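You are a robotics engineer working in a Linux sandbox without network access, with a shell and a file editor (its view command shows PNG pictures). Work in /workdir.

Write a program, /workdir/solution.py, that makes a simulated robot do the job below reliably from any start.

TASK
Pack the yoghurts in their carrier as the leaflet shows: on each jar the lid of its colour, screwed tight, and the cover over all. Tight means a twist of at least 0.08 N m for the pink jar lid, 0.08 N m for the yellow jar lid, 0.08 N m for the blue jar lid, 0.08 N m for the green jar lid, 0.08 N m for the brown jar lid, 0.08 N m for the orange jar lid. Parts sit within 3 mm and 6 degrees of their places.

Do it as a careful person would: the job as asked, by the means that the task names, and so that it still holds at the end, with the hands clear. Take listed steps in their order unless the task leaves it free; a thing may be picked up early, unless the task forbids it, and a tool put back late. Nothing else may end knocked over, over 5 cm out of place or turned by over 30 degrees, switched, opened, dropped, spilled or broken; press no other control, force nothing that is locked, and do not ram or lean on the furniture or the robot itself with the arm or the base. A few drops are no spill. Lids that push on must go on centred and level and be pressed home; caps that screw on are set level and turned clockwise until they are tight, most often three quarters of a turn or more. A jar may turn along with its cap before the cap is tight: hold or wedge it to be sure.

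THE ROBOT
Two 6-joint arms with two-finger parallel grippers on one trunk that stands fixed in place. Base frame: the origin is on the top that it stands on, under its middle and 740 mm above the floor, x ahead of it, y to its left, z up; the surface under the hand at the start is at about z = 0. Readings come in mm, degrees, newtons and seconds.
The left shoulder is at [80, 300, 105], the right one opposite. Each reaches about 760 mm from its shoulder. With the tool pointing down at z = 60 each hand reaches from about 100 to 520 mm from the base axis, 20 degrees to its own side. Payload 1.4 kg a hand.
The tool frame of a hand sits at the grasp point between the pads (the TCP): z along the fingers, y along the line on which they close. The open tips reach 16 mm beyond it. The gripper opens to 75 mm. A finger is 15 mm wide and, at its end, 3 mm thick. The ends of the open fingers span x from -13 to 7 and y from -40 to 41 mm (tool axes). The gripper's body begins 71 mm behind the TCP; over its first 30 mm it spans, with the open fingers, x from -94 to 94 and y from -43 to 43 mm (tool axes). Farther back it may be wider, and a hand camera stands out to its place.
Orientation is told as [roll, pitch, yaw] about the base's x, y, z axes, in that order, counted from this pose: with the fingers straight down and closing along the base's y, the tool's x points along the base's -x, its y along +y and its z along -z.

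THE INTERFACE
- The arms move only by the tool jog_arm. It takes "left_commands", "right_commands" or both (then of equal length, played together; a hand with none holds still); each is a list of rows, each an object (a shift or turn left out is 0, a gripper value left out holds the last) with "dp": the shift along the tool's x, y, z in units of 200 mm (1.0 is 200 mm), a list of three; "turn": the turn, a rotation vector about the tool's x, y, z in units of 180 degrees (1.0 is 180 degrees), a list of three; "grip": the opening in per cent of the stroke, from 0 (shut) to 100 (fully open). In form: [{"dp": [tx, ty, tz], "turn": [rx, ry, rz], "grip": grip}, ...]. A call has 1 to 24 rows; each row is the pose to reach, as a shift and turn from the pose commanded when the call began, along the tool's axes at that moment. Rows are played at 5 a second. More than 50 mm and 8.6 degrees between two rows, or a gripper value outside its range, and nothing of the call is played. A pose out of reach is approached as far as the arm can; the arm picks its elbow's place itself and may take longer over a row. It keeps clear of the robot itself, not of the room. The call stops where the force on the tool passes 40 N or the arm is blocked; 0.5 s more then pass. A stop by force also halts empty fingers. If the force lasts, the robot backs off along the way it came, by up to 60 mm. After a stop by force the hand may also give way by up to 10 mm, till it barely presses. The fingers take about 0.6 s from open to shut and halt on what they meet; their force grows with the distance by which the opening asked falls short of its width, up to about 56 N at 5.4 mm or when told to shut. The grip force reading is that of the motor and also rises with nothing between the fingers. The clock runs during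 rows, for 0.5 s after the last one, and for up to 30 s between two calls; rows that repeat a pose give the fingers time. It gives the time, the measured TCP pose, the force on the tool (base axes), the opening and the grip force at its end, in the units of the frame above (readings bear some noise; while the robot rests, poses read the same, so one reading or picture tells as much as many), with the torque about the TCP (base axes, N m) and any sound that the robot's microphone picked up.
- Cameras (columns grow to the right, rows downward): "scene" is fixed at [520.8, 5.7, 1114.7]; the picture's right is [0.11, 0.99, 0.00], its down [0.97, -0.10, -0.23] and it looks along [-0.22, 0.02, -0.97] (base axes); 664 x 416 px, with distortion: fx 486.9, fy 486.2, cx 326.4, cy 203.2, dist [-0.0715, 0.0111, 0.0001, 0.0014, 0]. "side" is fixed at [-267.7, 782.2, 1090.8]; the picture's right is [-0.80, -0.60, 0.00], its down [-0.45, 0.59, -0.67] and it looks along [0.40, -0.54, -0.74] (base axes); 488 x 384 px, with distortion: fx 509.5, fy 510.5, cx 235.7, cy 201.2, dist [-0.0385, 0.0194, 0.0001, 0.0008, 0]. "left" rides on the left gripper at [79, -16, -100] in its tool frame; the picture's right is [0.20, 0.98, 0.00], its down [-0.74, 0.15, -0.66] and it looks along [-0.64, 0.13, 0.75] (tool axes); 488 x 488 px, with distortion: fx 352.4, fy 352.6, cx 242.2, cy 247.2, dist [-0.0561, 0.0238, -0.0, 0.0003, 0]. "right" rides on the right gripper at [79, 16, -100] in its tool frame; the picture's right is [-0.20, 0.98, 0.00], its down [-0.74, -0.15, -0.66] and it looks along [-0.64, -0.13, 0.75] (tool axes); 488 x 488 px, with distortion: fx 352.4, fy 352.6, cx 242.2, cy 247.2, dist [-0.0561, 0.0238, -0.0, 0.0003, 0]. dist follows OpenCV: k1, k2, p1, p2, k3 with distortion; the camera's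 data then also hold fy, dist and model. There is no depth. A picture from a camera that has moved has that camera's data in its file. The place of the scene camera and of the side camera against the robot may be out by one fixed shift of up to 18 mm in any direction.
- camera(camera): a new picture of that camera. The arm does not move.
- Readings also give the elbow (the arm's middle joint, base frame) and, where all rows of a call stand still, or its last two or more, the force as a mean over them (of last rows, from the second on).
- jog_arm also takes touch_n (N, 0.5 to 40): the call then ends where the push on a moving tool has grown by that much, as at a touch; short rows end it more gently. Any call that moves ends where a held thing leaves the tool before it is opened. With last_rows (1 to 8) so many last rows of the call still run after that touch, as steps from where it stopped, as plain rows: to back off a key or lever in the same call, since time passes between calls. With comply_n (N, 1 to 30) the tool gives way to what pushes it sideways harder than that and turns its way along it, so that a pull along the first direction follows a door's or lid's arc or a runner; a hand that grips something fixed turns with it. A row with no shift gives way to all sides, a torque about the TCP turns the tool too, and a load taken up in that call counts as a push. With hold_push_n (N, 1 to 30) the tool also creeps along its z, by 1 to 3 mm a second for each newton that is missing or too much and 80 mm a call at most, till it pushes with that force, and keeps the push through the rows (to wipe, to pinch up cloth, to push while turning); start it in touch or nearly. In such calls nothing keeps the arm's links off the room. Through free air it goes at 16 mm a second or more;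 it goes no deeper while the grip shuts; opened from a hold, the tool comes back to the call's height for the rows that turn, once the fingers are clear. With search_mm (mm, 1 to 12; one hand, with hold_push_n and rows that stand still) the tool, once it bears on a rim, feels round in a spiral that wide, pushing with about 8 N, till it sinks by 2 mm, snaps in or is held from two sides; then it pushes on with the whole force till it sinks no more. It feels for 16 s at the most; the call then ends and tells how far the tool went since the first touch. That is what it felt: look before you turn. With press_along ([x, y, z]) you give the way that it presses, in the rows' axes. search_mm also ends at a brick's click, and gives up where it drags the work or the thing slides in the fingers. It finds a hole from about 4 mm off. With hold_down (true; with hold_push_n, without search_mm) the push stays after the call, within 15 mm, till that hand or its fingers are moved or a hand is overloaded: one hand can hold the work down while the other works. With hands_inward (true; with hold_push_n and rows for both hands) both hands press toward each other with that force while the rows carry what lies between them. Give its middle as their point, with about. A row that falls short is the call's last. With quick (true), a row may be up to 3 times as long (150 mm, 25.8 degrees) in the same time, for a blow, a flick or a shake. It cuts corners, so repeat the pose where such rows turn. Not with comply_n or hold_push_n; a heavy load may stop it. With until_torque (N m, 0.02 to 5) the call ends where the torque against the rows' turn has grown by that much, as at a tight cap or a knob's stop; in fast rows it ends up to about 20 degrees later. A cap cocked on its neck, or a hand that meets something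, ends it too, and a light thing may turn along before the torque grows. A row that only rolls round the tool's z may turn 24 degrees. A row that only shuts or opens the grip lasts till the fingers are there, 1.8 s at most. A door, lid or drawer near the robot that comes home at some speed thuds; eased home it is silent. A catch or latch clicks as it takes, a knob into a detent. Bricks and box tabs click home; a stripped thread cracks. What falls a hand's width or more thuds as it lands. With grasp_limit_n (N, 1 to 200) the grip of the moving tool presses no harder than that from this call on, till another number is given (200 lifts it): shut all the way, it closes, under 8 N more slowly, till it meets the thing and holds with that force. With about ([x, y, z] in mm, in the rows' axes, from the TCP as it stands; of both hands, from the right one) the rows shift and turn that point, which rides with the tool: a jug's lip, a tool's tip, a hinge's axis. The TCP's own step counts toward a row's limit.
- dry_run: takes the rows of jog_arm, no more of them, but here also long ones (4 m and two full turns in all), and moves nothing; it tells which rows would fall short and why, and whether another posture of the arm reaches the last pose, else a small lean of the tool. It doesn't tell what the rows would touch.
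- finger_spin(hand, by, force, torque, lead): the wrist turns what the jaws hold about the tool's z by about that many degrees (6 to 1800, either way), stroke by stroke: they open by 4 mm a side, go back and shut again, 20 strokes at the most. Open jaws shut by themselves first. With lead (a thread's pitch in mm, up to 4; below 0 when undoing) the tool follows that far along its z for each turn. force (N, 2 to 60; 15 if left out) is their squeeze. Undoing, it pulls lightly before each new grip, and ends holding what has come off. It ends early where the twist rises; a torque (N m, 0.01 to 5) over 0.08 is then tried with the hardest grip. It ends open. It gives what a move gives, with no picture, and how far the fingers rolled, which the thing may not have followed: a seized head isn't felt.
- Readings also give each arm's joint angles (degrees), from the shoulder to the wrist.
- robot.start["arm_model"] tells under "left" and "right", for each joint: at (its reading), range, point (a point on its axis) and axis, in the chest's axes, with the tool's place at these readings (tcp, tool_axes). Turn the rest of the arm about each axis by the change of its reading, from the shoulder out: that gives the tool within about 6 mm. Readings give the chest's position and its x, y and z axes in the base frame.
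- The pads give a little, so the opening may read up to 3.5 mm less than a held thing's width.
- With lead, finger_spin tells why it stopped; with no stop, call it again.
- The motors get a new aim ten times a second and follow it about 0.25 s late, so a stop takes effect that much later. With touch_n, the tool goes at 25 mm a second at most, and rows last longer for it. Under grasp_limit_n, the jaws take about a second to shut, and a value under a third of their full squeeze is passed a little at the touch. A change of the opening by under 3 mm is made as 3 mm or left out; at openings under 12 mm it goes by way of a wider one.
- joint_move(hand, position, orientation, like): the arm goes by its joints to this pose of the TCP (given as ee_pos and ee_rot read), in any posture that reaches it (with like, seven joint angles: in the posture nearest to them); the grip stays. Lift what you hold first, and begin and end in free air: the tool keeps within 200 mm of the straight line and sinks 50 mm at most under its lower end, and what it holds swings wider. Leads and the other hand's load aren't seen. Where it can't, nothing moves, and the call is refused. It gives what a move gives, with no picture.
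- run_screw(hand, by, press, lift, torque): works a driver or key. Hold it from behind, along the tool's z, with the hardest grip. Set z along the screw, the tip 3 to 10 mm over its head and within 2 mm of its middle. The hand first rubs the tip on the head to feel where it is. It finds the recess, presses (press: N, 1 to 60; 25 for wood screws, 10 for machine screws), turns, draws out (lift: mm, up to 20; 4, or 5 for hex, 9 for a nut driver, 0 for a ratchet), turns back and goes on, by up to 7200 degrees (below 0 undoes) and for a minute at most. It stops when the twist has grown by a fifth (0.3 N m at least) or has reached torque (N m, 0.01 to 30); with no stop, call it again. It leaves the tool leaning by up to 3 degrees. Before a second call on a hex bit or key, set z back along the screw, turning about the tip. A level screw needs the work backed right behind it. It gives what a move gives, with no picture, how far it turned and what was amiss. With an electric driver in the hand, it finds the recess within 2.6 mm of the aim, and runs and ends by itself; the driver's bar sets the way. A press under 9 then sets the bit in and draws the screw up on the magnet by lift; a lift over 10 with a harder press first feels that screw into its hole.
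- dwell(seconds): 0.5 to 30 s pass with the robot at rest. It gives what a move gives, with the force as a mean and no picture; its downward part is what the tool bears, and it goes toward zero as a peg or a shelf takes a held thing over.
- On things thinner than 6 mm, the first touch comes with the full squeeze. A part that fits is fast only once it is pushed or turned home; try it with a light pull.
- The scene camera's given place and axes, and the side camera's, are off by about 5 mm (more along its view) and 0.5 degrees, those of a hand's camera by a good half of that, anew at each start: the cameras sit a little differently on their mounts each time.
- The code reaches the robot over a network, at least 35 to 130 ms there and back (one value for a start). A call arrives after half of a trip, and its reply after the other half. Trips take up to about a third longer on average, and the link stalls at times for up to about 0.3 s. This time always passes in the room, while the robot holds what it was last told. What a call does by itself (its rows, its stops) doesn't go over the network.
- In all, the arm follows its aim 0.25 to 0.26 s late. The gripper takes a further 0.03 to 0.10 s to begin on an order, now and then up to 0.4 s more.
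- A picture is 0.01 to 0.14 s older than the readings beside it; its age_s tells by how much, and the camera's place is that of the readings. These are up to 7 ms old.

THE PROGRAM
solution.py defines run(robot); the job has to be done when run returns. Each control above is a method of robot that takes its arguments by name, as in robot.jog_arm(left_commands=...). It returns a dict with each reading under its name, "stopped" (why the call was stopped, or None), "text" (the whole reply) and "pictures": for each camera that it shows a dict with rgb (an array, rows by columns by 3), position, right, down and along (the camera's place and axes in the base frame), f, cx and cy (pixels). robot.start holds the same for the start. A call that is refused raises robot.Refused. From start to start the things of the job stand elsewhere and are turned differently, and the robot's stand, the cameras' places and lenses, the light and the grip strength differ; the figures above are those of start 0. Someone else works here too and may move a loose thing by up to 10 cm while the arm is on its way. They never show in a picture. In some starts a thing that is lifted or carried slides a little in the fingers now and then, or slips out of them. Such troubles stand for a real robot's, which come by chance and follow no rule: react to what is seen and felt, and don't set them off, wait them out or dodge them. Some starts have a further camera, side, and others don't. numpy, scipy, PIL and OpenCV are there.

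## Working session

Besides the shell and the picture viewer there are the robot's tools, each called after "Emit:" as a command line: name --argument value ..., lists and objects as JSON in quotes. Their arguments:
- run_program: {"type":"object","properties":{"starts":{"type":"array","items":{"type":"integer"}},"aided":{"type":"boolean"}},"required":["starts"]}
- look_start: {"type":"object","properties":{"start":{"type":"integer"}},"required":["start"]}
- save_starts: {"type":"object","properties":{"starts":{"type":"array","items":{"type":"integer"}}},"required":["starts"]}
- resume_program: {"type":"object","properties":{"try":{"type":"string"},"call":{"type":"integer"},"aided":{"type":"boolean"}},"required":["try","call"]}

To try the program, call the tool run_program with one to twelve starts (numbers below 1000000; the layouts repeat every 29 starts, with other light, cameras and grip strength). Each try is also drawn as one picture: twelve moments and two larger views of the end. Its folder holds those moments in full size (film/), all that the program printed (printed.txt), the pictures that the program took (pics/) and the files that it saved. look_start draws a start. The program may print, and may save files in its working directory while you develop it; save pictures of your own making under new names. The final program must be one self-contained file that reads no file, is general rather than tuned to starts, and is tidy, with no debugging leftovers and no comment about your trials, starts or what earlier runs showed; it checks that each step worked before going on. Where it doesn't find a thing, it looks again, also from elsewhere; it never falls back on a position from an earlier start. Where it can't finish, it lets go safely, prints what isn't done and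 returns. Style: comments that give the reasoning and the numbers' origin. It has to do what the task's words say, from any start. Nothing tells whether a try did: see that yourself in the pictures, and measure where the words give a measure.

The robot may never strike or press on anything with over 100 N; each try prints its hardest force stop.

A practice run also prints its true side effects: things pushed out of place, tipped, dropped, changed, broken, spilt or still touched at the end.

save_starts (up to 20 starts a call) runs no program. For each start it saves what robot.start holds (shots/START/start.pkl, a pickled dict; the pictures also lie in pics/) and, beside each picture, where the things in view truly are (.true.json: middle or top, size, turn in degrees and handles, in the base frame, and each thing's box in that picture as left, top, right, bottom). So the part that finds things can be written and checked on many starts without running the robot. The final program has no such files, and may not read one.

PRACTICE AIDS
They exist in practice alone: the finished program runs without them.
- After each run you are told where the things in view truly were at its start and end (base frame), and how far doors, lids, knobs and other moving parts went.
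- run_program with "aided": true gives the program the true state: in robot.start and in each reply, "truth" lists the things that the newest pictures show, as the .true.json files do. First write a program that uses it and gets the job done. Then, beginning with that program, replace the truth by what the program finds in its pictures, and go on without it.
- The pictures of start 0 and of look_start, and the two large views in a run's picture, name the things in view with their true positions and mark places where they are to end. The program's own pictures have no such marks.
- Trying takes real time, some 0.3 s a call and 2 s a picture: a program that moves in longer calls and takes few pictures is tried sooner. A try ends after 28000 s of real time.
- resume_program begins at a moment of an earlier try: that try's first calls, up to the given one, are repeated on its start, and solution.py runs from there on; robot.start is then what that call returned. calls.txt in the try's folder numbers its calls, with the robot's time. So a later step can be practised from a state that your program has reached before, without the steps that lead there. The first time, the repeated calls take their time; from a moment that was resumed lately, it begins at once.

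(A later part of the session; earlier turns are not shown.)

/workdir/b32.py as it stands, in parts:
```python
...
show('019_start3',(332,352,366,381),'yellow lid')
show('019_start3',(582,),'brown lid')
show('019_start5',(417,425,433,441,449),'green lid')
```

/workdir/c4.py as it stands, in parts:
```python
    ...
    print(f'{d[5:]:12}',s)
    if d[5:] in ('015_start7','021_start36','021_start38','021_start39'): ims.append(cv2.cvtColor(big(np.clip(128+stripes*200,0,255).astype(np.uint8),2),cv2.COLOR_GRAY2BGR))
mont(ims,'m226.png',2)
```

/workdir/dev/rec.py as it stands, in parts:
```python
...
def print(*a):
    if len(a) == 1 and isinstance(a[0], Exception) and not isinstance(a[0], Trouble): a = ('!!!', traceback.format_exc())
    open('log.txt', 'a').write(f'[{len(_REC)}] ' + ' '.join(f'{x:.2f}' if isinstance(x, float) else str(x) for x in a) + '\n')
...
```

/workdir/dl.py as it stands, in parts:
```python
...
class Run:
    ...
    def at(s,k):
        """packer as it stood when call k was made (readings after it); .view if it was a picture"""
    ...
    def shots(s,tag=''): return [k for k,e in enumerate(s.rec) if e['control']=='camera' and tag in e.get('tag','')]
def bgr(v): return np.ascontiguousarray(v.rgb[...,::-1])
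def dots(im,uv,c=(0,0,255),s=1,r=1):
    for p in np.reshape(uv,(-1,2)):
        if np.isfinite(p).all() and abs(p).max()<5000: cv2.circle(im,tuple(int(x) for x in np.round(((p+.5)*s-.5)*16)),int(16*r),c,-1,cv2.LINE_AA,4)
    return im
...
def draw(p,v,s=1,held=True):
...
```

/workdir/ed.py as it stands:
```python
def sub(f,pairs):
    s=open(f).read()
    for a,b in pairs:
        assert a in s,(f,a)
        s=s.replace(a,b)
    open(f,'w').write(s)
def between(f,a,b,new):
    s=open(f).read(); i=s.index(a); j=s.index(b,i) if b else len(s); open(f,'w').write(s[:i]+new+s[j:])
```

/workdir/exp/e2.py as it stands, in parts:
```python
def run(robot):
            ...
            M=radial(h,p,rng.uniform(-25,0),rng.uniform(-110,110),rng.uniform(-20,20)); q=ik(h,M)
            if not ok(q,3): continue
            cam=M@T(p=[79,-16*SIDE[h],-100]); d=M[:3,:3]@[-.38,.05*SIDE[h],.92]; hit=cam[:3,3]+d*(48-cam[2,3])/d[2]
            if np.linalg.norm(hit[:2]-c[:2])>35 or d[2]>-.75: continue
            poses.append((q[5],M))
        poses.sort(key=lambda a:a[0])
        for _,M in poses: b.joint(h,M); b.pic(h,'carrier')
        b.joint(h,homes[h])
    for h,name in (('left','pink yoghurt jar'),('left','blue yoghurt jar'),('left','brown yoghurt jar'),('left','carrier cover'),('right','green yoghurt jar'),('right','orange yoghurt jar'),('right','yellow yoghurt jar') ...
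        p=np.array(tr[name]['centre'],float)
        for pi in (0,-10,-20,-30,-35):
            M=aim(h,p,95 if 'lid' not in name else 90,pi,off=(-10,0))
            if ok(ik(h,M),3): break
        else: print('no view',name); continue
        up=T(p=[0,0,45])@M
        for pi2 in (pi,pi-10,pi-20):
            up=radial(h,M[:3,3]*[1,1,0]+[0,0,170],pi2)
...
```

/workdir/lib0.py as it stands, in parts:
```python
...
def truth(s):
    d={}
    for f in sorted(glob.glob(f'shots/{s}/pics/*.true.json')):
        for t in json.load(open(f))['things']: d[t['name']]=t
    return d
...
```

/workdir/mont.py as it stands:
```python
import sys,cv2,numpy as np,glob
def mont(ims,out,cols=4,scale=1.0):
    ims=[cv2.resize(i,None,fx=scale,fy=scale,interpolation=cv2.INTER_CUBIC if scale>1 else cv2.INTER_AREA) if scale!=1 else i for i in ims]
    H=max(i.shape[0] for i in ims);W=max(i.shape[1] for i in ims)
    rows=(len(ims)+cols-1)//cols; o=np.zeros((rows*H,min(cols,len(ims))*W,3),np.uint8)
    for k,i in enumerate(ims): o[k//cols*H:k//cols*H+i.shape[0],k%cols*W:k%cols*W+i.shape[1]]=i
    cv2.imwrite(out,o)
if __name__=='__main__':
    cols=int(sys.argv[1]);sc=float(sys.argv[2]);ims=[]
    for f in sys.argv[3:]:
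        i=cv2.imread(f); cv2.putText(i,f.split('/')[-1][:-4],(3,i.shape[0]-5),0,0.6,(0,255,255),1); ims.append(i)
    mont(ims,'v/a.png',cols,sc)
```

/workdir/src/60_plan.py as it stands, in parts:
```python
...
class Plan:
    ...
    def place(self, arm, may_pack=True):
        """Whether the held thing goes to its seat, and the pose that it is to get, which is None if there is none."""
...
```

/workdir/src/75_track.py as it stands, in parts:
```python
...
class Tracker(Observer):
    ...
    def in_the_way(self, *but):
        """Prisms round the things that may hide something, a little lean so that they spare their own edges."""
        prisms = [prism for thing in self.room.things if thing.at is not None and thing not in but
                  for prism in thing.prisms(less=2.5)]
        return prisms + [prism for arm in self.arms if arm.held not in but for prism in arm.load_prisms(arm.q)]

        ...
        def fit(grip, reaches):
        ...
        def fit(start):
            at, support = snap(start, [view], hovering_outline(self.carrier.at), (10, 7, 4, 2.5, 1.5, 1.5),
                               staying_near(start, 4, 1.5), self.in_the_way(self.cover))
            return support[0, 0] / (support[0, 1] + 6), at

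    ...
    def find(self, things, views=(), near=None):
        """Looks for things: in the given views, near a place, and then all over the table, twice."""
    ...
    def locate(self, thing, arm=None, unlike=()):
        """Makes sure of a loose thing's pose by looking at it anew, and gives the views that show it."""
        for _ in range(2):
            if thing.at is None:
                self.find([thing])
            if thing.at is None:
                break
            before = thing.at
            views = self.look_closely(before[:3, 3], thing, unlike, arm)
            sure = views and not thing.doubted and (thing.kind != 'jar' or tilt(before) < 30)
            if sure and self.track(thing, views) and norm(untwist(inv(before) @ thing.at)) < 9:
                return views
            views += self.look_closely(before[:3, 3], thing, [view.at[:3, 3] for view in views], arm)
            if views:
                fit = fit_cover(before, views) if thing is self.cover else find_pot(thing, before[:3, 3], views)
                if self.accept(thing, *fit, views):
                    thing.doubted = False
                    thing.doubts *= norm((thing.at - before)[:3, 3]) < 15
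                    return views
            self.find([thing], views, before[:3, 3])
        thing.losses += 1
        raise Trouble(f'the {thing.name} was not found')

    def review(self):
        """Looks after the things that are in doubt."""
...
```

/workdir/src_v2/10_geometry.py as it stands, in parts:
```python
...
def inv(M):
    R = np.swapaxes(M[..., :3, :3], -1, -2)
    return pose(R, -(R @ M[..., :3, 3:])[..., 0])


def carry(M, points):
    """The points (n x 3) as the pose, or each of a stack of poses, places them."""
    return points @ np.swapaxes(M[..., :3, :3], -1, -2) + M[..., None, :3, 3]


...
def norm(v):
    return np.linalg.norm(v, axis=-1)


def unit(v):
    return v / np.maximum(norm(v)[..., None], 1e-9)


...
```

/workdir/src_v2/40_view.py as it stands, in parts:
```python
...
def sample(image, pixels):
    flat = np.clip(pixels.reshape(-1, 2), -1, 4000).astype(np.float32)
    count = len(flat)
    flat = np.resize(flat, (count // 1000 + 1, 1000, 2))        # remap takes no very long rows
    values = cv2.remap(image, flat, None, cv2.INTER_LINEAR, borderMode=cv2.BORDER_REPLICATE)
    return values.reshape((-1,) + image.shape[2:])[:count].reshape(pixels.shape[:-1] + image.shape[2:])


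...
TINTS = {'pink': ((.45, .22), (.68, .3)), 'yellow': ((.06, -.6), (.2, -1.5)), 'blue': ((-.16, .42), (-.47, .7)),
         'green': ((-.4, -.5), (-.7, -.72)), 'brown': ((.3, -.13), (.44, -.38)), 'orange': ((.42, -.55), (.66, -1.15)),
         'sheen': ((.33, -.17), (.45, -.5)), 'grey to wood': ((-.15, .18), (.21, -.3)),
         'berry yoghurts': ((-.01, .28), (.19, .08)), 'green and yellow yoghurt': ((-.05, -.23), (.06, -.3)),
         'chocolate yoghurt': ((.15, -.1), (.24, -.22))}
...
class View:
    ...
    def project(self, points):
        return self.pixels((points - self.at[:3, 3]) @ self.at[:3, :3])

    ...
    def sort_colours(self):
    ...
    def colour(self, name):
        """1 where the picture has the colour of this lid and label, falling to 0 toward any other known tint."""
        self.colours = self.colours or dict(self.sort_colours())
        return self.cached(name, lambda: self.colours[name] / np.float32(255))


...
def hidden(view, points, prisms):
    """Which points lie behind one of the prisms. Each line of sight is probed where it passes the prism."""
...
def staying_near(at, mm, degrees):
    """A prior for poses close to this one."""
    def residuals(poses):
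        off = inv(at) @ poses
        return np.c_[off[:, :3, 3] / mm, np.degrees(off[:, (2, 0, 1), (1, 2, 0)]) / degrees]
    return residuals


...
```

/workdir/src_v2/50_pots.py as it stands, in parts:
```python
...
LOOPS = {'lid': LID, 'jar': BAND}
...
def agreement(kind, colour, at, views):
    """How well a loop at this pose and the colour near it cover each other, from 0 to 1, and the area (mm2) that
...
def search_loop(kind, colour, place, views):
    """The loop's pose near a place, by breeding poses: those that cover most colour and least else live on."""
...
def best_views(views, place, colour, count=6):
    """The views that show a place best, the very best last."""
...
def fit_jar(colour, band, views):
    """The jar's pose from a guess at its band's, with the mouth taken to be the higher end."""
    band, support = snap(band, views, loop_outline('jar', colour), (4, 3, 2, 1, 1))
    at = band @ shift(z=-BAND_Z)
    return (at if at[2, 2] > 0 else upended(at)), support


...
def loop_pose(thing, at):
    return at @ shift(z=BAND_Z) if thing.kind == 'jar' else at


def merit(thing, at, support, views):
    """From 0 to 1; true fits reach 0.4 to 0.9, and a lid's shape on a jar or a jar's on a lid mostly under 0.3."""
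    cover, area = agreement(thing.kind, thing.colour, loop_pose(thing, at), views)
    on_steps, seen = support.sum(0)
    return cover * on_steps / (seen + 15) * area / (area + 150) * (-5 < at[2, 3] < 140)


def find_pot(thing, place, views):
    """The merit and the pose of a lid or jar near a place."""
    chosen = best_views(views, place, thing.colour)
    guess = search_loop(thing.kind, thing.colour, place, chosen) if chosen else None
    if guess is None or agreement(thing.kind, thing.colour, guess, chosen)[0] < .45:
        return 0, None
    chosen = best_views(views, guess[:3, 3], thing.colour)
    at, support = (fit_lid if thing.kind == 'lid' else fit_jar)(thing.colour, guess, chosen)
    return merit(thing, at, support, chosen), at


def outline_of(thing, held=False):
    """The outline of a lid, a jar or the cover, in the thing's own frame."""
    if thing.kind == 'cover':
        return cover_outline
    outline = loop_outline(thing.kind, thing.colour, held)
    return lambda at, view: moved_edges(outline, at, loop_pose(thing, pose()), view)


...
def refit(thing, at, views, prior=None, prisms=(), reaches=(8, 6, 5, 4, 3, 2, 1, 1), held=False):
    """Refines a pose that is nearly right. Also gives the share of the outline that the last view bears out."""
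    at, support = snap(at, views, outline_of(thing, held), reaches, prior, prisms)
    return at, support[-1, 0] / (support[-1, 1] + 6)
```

```bash
cd /workdir && cat > c9.py <<'E'
from dl import *
r=Run('021_start36'); ims=[]
for k in r.shots():
    if 424<k<540:
        p=r.at(k); v=p.view; T=p.truth['brown yoghurt jar']; uv=v.project(np.array([T['centre']],float))[0]
        ok=0<uv[0]<488 and 0<uv[1]<488 and sample(v.free,uv[None])[0]>.5
        print(k,r.rec[k]['tag'][-30:],T['centre'],T['tilt'],ok)
        if ok:
            im=draw(p,v); cv2.circle(im,tuple(int(x) for x in uv),50,(0,255,0),1); ims.append(im)
mont(ims[:20],'m230.png',5)
E
python3 c9.py
```

```text
431 /pack/fetch/locate [125.0, 160.0, 25.0] 90 True
433 /pack/fetch/locate [125.0, 160.0, 25.0] 90 True
435 /pack/fetch/locate/find [125.0, 160.0, 25.0] 90 True
437 /pack/fetch/locate/find [125.0, 160.0, 25.0] 90 True
440 /pack/fetch/locate/find [125.0, 160.0, 25.0] 90 True
443 /pack/fetch/locate [125.0, 160.0, 25.0] 90 True
445 /pack/fetch/locate [125.0, 160.0, 25.0] 90 True
447 /pack/fetch/locate/find [125.0, 160.0, 25.0] 90 True
450 /pack/fetch/locate/find [125.0, 160.0, 25.0] 90 True
452 /pack/fetch/locate/find [125.0, 160.0, 25.0] 90 True
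454 /pack/fetch/locate/find [125.0, 160.0, 25.0] 90 True
457 /pack/fetch/locate/find [125.0, 160.0, 25.0] 90 True
459 /pack/fetch/locate/find [125.0, 160.0, 25.0] 90 True
462 /pack/fetch/locate/find [125.0, 160.0, 25.0] 90 True
464 /pack/fetch/locate/find [125.0, 160.0, 25.0] 90 True
466 /pack/fetch/locate/find [125.0, 160.0, 25.0] 90 True
468 /pack/fetch/locate/find [125.0, 160.0, 25.0] 90 False
470 /pack/fetch/locate/find [125.0, 160.0, 25.0] 90 False
472 /pack/fetch/locate/find [125.0, 160.0, 25.0] 90 False
474 /pack/fetch/locate/find [125.0, 160.0, 25.0] 90 False
476 /pack/fetch/locate/find [125.0, 160.0, 25.0] 90 False
478 /pack/fetch/locate/find [125.0, 160.0, 25.0] 90 False
482 /pack/fetch/locate/find [125.0, 160.0, 25.0] 90 False
484 /pack/fetch/locate/find [125.0, 160.0, 25.0] 90 False
486 /pack/fetch/locate/find [125.0, 160.0, 25.0] 90 False
488 /pack/fetch/locate/find [125.0, 160.0, 25.0] 90 False
490 /pack/fetch/locate/find [125.0, 160.0, 25.0] 90 False
492 /pack/fetch/locate/find [125.0, 160.0, 25.0] 90 False
494 /pack/fetch/locate/find [125.0, 160.0, 25.0] 90 True
496 /pack/fetch/locate/find [125.0, 160.0, 25.0] 90 False
498 /pack/fetch/locate/find [125.0, 160.0, 25.0] 90 True
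500 /pack/fetch/locate/find [125.0, 160.0, 25.0] 90 True
502 /pack/fetch/locate/find [125.0, 160.0, 25.0] 90 False
505 /pack/fetch/locate/find [125.0, 160.0, 25.0] 90 False
507 /pack/review/locate [125.0, 160.0, 25.0] 90 True
509 /pack/review/locate [125.0, 160.0, 25.0] 90 True
511 /pack/review/locate/find [125.0, 160.0, 25.0] 90 True
515 /pack/review/locate/find [125.0, 160.0, 25.0] 90 False
518 /pack/review/locate [125.0, 160.0, 25.0] 90 True
520 /pack/review/locate [125.0, 160.0, 25.0] 90 True
523 /pack/review/locate/find [125.0, 160.0, 25.0] 90 True
525 /pack/review/locate/find [125.0, 160.0, 25.0] 90 False
527 /pack/review/locate/find [125.0, 160.0, 25.0] 90 True
530 /pack/review/locate/find [125.0, 160.0, 25.0] 90 True
533 /pack/review/locate/find [125.0, 160.0, 25.0] 90 False
535 /pack/review/locate/find [125.0, 160.0, 25.0] 90 True
538 /pack/fetch/locate [125.0, 160.0, 25.0] 90 False
```

View /workdir/m230.png

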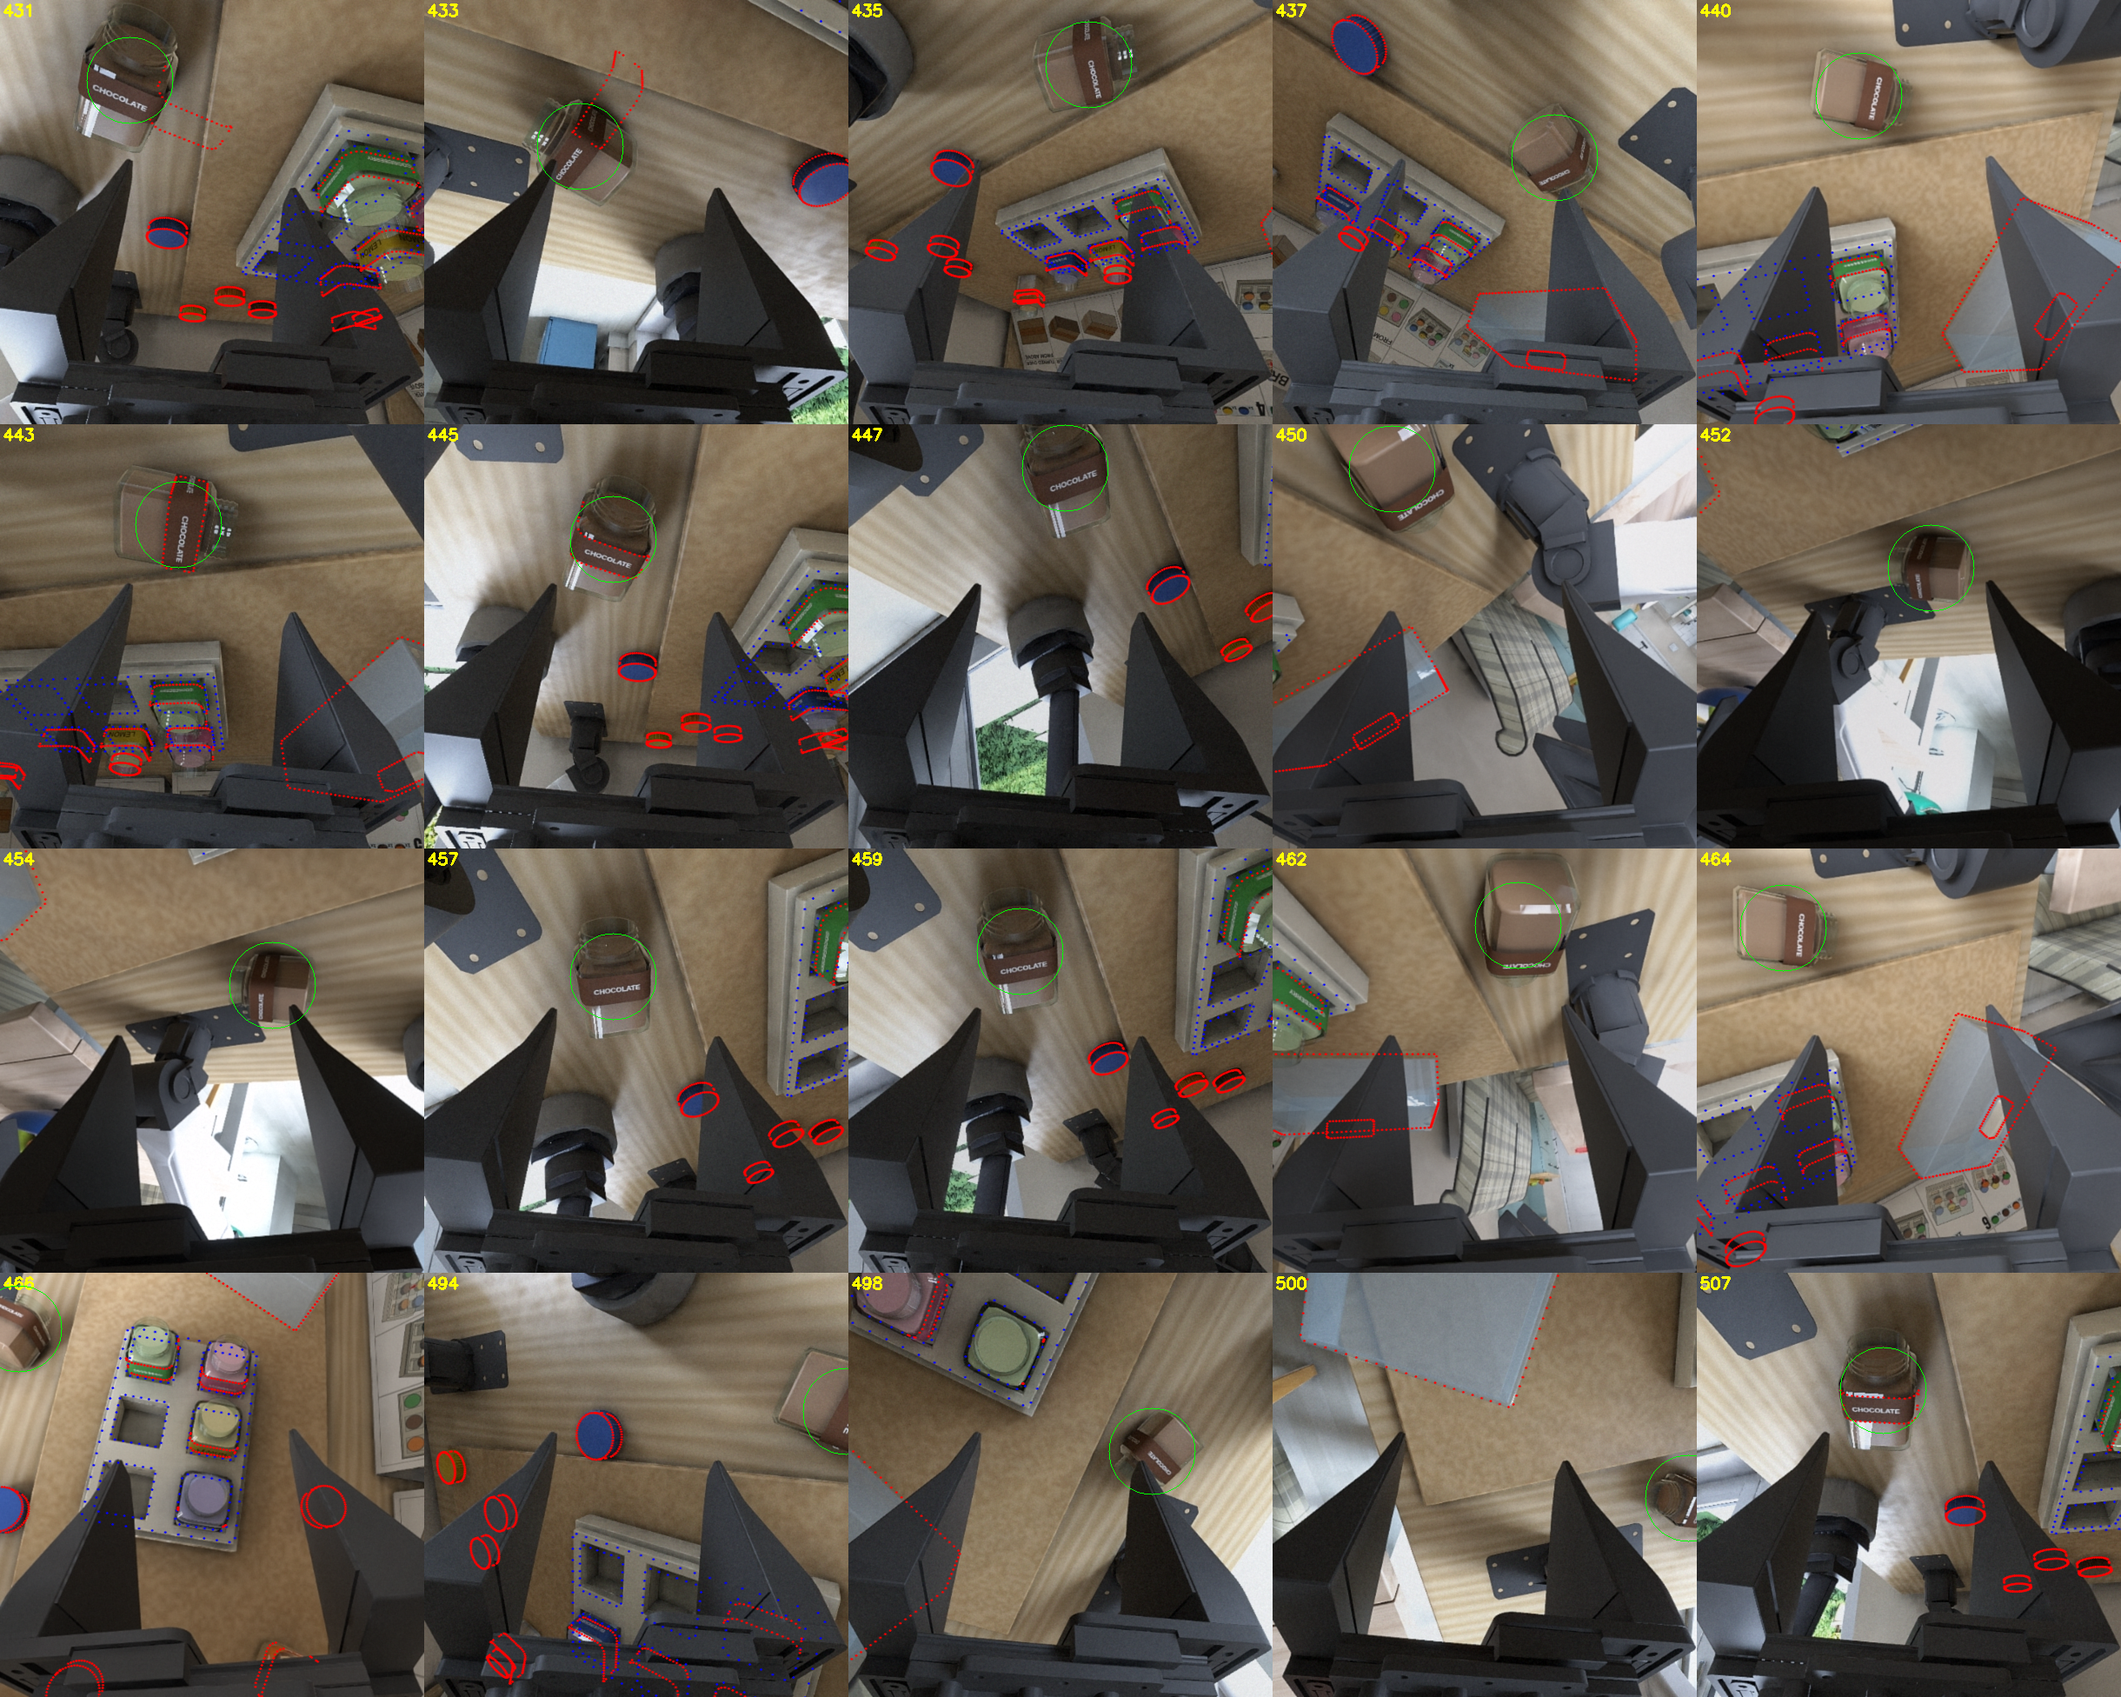

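```bash
cd /workdir && sed -n 1,150p src/40_view.py
```

```text
# ---------------------------------------------------------------- pictures

def told_eye(side):
    """The told pose of a hand camera in the tool frame (x right, y down, z along its view)."""
    return twist((78.6, -16.2, -99., -34.33, -27.98, 74.72) if side > 0 else (78.6, 16.3, -99.4, -29.49, -36.2, 96.87))


def sample(image, pixels):
    flat = np.clip(pixels.reshape(-1, 2), -1, 4000).astype(np.float32)
    count = len(flat)
    flat = np.resize(flat, (count // 1000 + 1, 1000, 2))        # remap takes no very long rows
    values = cv2.remap(image, flat, None, cv2.INTER_LINEAR, borderMode=cv2.BORDER_REPLICATE)
    return values.reshape((-1,) + image.shape[2:])[:count].reshape(pixels.shape[:-1] + image.shape[2:])


# Measured tints. Each spreads along a line, from its glossy to its shaded look.
TINTS = {'pink': ((.45, .22), (.68, .3)), 'yellow': ((.06, -.6), (.2, -1.5)), 'blue': ((-.16, .42), (-.47, .7)),
         'green': ((-.4, -.5), (-.7, -.72)), 'brown': ((.3, -.13), (.44, -.38)), 'orange': ((.42, -.55), (.66, -1.15)),
         'sheen': ((.33, -.17), (.45, -.5)), 'grey to wood': ((-.15, .18), (.21, -.3)),
         'berry yoghurts': ((-.01, .28), (.19, .08)), 'green and yellow yoghurt': ((-.05, -.23), (.06, -.3)),
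         'chocolate yoghurt': ((.15, -.1), (.24, -.22))}


def off_line(tints, start, end):
    x, y, (dx, dy) = tints[..., 0] - start[0], tints[..., 1] - start[1], (end[0] - start[0], end[1] - start[1])
    along = np.clip((x * dx + y * dy) / (dx * dx + dy * dy), 0, 1)
    return np.hypot(x - along * dx, y - along * dy)


class View:
    """One picture of a hand camera."""

    recent = collections.OrderedDict()          # images made from pictures; keeping all would fill the memory

    def __init__(self, arm, picture, blockers=()):
        self.arm, self.opening = arm, arm.width
        if arm.held and arm.held.kind == 'lid':
            self.opening += 6                   # its flanks show just in front of the fingers and must not be masked
        self.blockers = list(blockers)          # prisms round the parts of the robot that hide things from it
        self.rgb = picture['rgb']
        self.focal = np.array([picture['f'], picture.get('fy', picture['f'])])
        self.centre = np.array([picture['cx'], picture['cy']])
        self.distortion = np.asarray(picture.get('dist', np.zeros(5)), float)
        told = pose(np.c_[picture['right'], picture['down'], picture['along']], picture['position'])
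        self.q_read = inverse(arm.told_base, told @ inv(told_eye(arm.side)))
        self.update()

    def update(self):
        """Works out what depends on the arm's calibration."""
        self.eye = twist(self.arm.mount) @ told_eye(self.arm.side)
        self.tool = self.arm.forward(self.q_read + self.arm.offsets)
        self.at = self.tool @ self.eye
        self.stamp, self.colours = object(), None

    def pixels(self, points):
        """Where points given in the camera's frame show in the picture."""
        xy = points[..., :2] / np.maximum(points[..., 2:], 1)
        x, y = xy[..., 0], xy[..., 1]
        k1, k2, p1, p2 = self.distortion[:4]
        r2 = np.minimum(x * x + y * y, 2)       # beyond the picture's corners the polynomial means nothing
        k = 1 + k1 * r2 + k2 * r2 * r2
        bent = np.stack([x * k + 2 * p1 * x * y + p2 * (r2 + 2 * x * x),
                         y * k + p1 * (r2 + 2 * y * y) + 2 * p2 * x * y], -1)
        return np.where(points[..., 2:] > 1, bent * self.focal + self.centre, -1000.)

    def project(self, points):
        return self.pixels((points - self.at[:3, 3]) @ self.at[:3, :3])

    def rays(self, pixels):
        K = np.array([[self.focal[0], 0, self.centre[0]], [0, self.focal[1], self.centre[1]], [0, 0, 1]])
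        xy = cv2.undistortPoints(np.reshape(pixels, (-1, 1, 2)).astype(float), K, self.distortion)[:, 0]
        return np.c_[xy, np.ones(len(xy))] @ self.at[:3, :3].T

    def on_level(self, pixels, z):
        """The points at height z that show at these pixels."""
        rays = self.rays(pixels)
        return self.at[:3, 3] + rays * ((z - self.at[2, 3]) / np.minimum(rays[:, 2], -1e-3))[:, None]

    def cached(self, key, make):
        key = self.stamp, key
        View.recent[key] = image = View.recent.pop(key) if key in View.recent else make()
        if len(View.recent) > 45:
            View.recent.popitem(last=False)
        return image

    def hand_mask(self):
        """1 where the picture shows the room, 0 on the fingers, their rail and the picture's rim."""
        mask = np.zeros(self.rgb.shape[:2], np.uint8)
        mask[2:-2, 2:-2] = 1
        parts = [np.array([(x, sign * (self.opening / 2 + y), z) for z, least, thickness in pair
                           for x in (least, FINGER_EDGE) for y in (0, thickness)])
                 for sign in (-1, 1) for pair in zip(FINGER[:-1], FINGER[1:])]
        parts.append(np.array(combinations((-94, 9), (-62, 62), (-70, -100))).T)
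        for corners in parts:
            seen = self.pixels(carry(inv(self.eye), corners))
            hull = cv2.convexHull(np.round(seen).astype(np.int32))
            cv2.fillConvexPoly(mask, hull, 0)
            cv2.polylines(mask, [hull], True, 0, 5 if self.arm.mount.any() else 24)
        return mask.astype(np.float32)

    @property
    def free(self):
        return self.cached('free', self.hand_mask)

    @property
    def smooth(self):
        return self.cached('smooth', lambda: cv2.GaussianBlur(self.rgb.astype(np.float32), (0, 0), .7))

    @property
    def lightness(self):
        """High on white things only, whatever the exposure: the log of the weakest colour."""
        return self.cached('lightness', lambda: np.log(self.smooth.min(2) + 20))

    @property
    def tint(self):
        """The logs of red and of blue over green: zero on white, and much the same in light and shade."""
        def make():
            logs = np.log(self.smooth + 4) - self.arm.white
            return (logs[..., ::2] - logs[..., 1:2]).astype(np.float32)
        return self.cached('tint', make)

    @property
    def blueness(self):
        return self.cached('blueness', lambda: self.tint[..., 1] - self.tint[..., 0])

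    def likeness(self, pixels):
        """1 where the picture looks as it does at these pixels, in colour and lightness."""
        logs = self.cached('logs', lambda: np.log(self.smooth + 10))
        look = np.round(20 * np.median(sample(logs, pixels), 0)) / 20
        return self.cached(tuple(look), lambda: np.exp(-5 * ((logs - look) ** 2).sum(2)))

    def sort_colours(self):
        away = {key: off_line(self.tint, *ends) for key, ends in TINTS.items()}
        # Orange under a sheen has the tint of brown, but brown is darker than most of a picture.
        bright = np.log((self.smooth[..., 0] + 4) / np.float32(np.percentile(self.smooth[::4, ::4, 0] + 4, 75)))
        away['brown'] += .6 * np.maximum(bright + .2, 0)
        away['orange'] = np.minimum(away['orange'], away.pop('sheen') + .6 * np.maximum(-bright, 0))
        first = second = np.full_like(bright, np.inf)
        for values in away.values():
            first, second = np.minimum(first, values), np.minimum(second, np.maximum(first, values))
        for key in POCKETS:
            other = np.where(away[key] > first, first, second)
            yield key, (255 * np.clip(1.8 * other / (other + away[key] + .01) - .45, 0, 1)).astype(np.uint8)

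    def colour(self, name):
        """1 where the picture has the colour of this lid and label, falling to 0 toward any other known tint."""
        self.colours = self.colours or dict(self.sort_colours())
        return self.cached(name, lambda: self.colours[name] / np.float32(255))
```

```bash
cd /workdir && cat > c10.py <<'E'
from dl import *
r=Run('021_start36'); ims=[]
for ks in (443,445),(507,509),(518,520):
    p=r.at(ks[-1]); t=p.by['brown jar']; views=[r.at(k).view for k in ks]
    w,at=find_pot(t,t.at[:3,3],views)
    print(ks,w,None if at is None else at[:3,3],t.at[:3,3])
    at2,sup=fit_jar('brown',loop_pose(t,t.at),views)
    print('   from known',merit(t,at2,sup,views),agreement('jar','brown',loop_pose(t,at2),views),sup.ravel())
    for v in views:
        im=bgr(v); 
        if at is not None:
            for e in outline_of(t)(at,v): dots(im,v.project(carry(at,e.points)))
        ims+= [im, cv2.cvtColor((255*v.colour('brown')).astype(np.uint8),cv2.COLOR_GRAY2BGR)]
mont(ims,'m231.png',4)
E
python3 c10.py
```

```text
(443, 445) 0.21096289721911754 [125.21 164.55  30.13] [126.84 169.36  25.7 ]
   from known 0.49193007718987414 (np.float64(0.7666683798614546), np.float64(1451.2924998471162)) [55. 58. 25. 40.]
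(507, 509) 0 None [128.74 170.69  27.61]
   from known 0.3725814515229639 (np.float64(0.6701684856210295), np.float64(1357.3179179893582)) [18. 40. 53. 60.]
(518, 520) 0 None [122.31 160.6   27.37]
   from known 0.3951234558554729 (np.float64(0.6982219182797642), np.float64(1410.3432468418557)) [54. 60. 18. 40.]
```

View /workdir/m231.png

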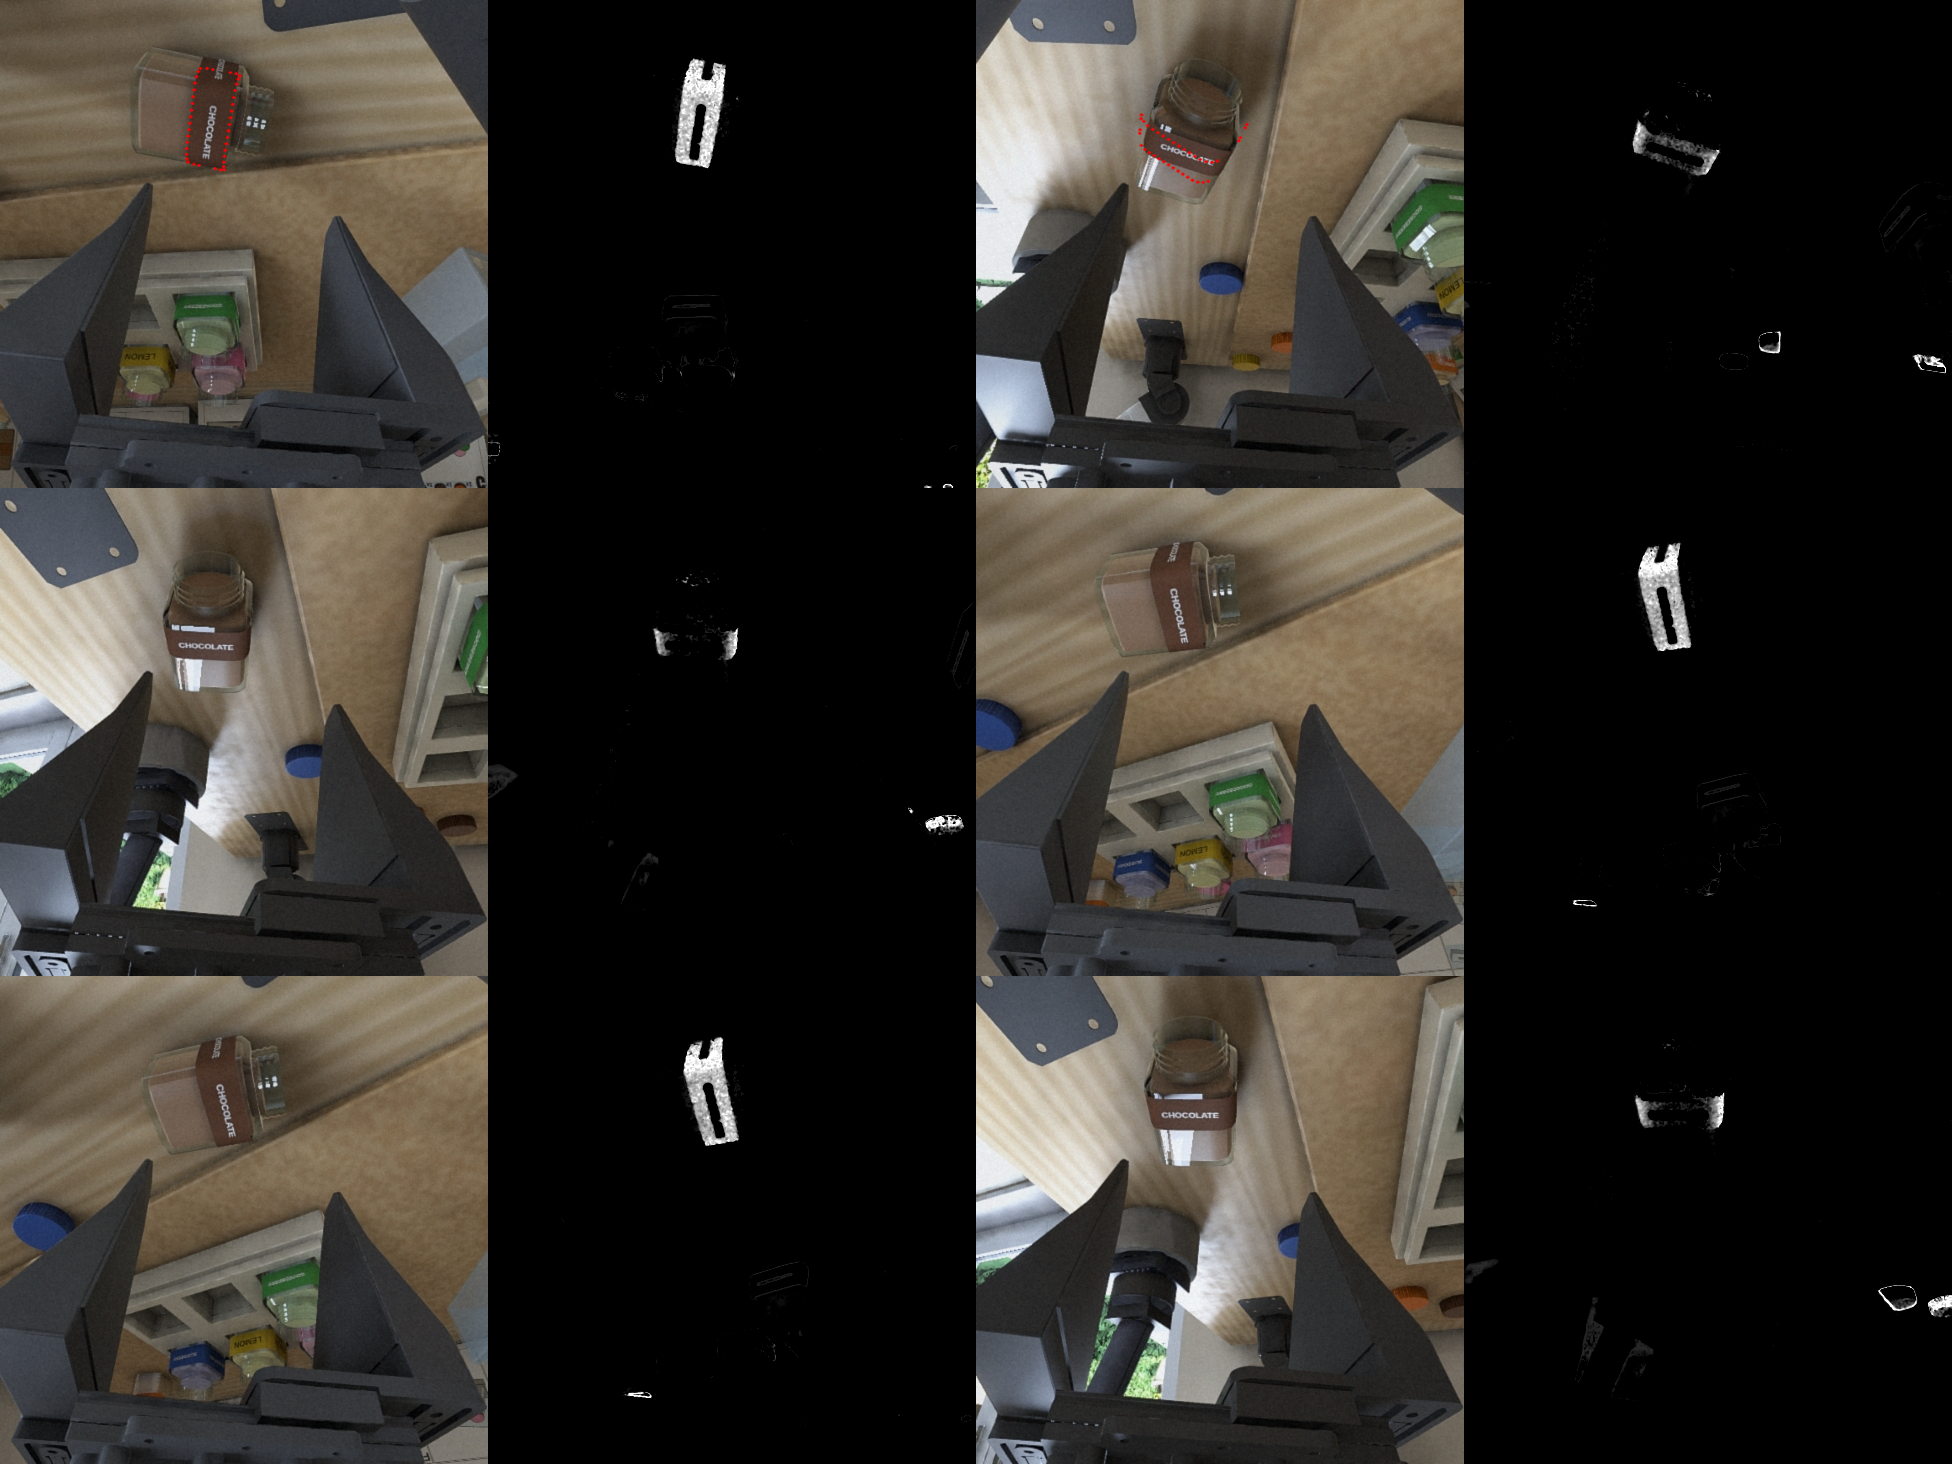

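```bash
cd /workdir && cat > e4.py <<'E'
from ed import *
between('src/50_pots.py','def find_pot(','def outline_of','''def find_pot(thing, place, views):
    """The merit and the pose of a lid or jar near a place. Where glare misleads the search, its last pose helps."""
    chosen, fits = best_views(views, place, thing.colour), [(0, None)]
    guesses = [search_loop(thing.kind, thing.colour, place, chosen)] if chosen else []
    for guess in guesses + ([] if thing.at is None else [loop_pose(thing, thing.at)]):
        chosen = best_views(views, guess[:3, 3], thing.colour)
        if agreement(thing.kind, thing.colour, guess, chosen)[0] >= .45:
            at, support = (fit_lid if thing.kind == 'lid' else fit_jar)(thing.colour, guess, chosen)
            fits.append((merit(thing, at, support, chosen), at))
    return max(fits, key=lambda fit: fit[0])


''')
sub('src/75_track.py',[('''            self.find([thing], views, before[:3, 3])
        thing.losses''','''            self.find([thing], views, before[:3, 3])
            if thing.at is not None and norm((thing.at - before)[:3, 3]) < 10:          # it is just hard to see
                thing.doubted = False
                return views
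        thing.losses''')])
E
python3 e4.py; cat > c11.py <<'E'
from dl import *
import matplotlib; matplotlib.use('Agg')
E
python3 c11.py 2>&1 | tail -1
cat > c11.py <<'E'
from dl import *
# tints of the brown band / lid at the true (or packed) pose over many views
rows=[]
for d in ['021_start36','021_start16','021_start39','021_start41','021_start30']:
    r=Run(d)
    for k in r.shots()[20::2]:
        st=r.rec[k]['state']['things']
        if st['brown jar'][0] is None and st['brown lid'][0] is None: continue
        p=r.at(k); v=p.view
        for n in 'brown jar','brown lid':
            t=p.by[n]
            if t.at is None or t.doubted: continue
            T=p.truth.get(n.replace('jar','yoghurt jar') if 'jar' in n else 'brown jar lid')
            if not T or norm(t.at[:3,3]-T['centre'])>9 or norm(t.at[:3,3]-v.at[:3,3])>300: continue
            at,share=refit(t,t.at,[v],staying_near(t.at,2,1),reaches=(4,3,2))
            if share<.3: at=t.at
            L=LOOPS[t.kind]; lp=loop_pose(t,at); P=carry(lp,L.points*(1,1,.7 if t.kind=='jar' else 1))
            way=unit(carry(inv(lp),v.at[None,:3,3])-L.points); c=(way*unit(L.areas)).sum(1)
            px=v.project(P); ok=(c>.45)&(sample(v.free,px)>.9)&~hidden(v,P,p.in_the_way(t))
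            if ok.sum()<15: continue
            rows.append((d,k,n,*np.median(sample(v.tint,px[ok]),0),np.median(sample(v.colour('brown'),px[ok]))))
bad=[x for x in rows if x[-1]<.5]
print(len(rows),len(bad))
for x in bad: print(x[:3],np.round(x[3:],2))
print(np.percentile([x[3:5] for x in rows],[2,10,50,90,98],axis=0))
E
time python3 c11.py
```

```text
ModuleNotFoundError: No module named 'matplotlib'
80 7
('021_start36', 195, 'brown lid') [ 0.33 -0.24  0.46]
('021_start36', 384, 'brown jar') [ 0.25 -0.05  0.45]
('021_start36', 398, 'brown jar') [ 0.25 -0.04  0.44]
('021_start36', 569, 'brown jar') [ 0.25 -0.02  0.41]
('021_start36', 581, 'brown jar') [0.23 0.02 0.07]
('021_start36', 588, 'brown jar') [ 0.25 -0.01  0.33]
('021_start30', 505, 'brown jar') [ 0.18 -0.05  0.14]
[[ 0.24 -0.31]
 [ 0.27 -0.27]
 [ 0.33 -0.19]
 [ 0.37 -0.05]
 [ 0.42 -0.02]]
real	0m27.101s
user	0m26.814s
sys	0m0.482s
```

```bash
cd /workdir && cat > c12.py <<'E'
from dl import *
ims=[]; res=[]
for d in ['021_start36','021_start16','021_start39','021_start41','021_start30','021_start35','021_start37']:
    r=Run(d)
    for k in r.shots()[14::5]:
        v=r.at(k).view
        TINTS['brown']=((.3,-.13),(.44,-.38)); a=dict(v.sort_colours())
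        TINTS['brown']=((.26,-.06),(.44,-.38)); b=dict(v.sort_colours())
        new=((b['brown']>128)&(a['brown']<=128)&(v.free>.5)).astype(np.uint8)
        n=cv2.morphologyEx(((b['brown']>128)&(v.free>.5)).astype(np.uint8),cv2.MORPH_OPEN,np.ones((3,3))).sum()-int(cv2.morphologyEx(((a['brown']>128)&(v.free>.5)).astype(np.uint8),cv2.MORPH_OPEN,np.ones((3,3))).sum())
        im=bgr(v); im[new>0]=(0,255,0); res.append((int(n),d,k,im))
res.sort(key=lambda x:-x[0]); print([x[:3] for x in res[:20]],len(res))
mont([x[3] for x in res[:12]],'m232.png',4)
E
time python3 c12.py
```

```text
[(2058, '021_start36', 709), (1782, '021_start36', 662), (1628, '021_start37', 587), (1524, '021_start36', 421), (1502, '021_start35', 498), (1227, '021_start36', 681), (1213, '021_start36', 384), (1038, '021_start36', 983), (985, '021_start36', 646), (753, '021_start36', 605), (652, '021_start39', 434), (591, '021_start30', 424), (450, '021_start36', 581), (388, '021_start39', 708), (330, '021_start16', 263), (295, '021_start36', 617), (289, '021_start36', 518), (265, '021_start41', 88), (260, '021_start37', 248), (227, '021_start16', 244)] 230
real	0m36.337s
user	0m35.900s
sys	0m0.699s
```

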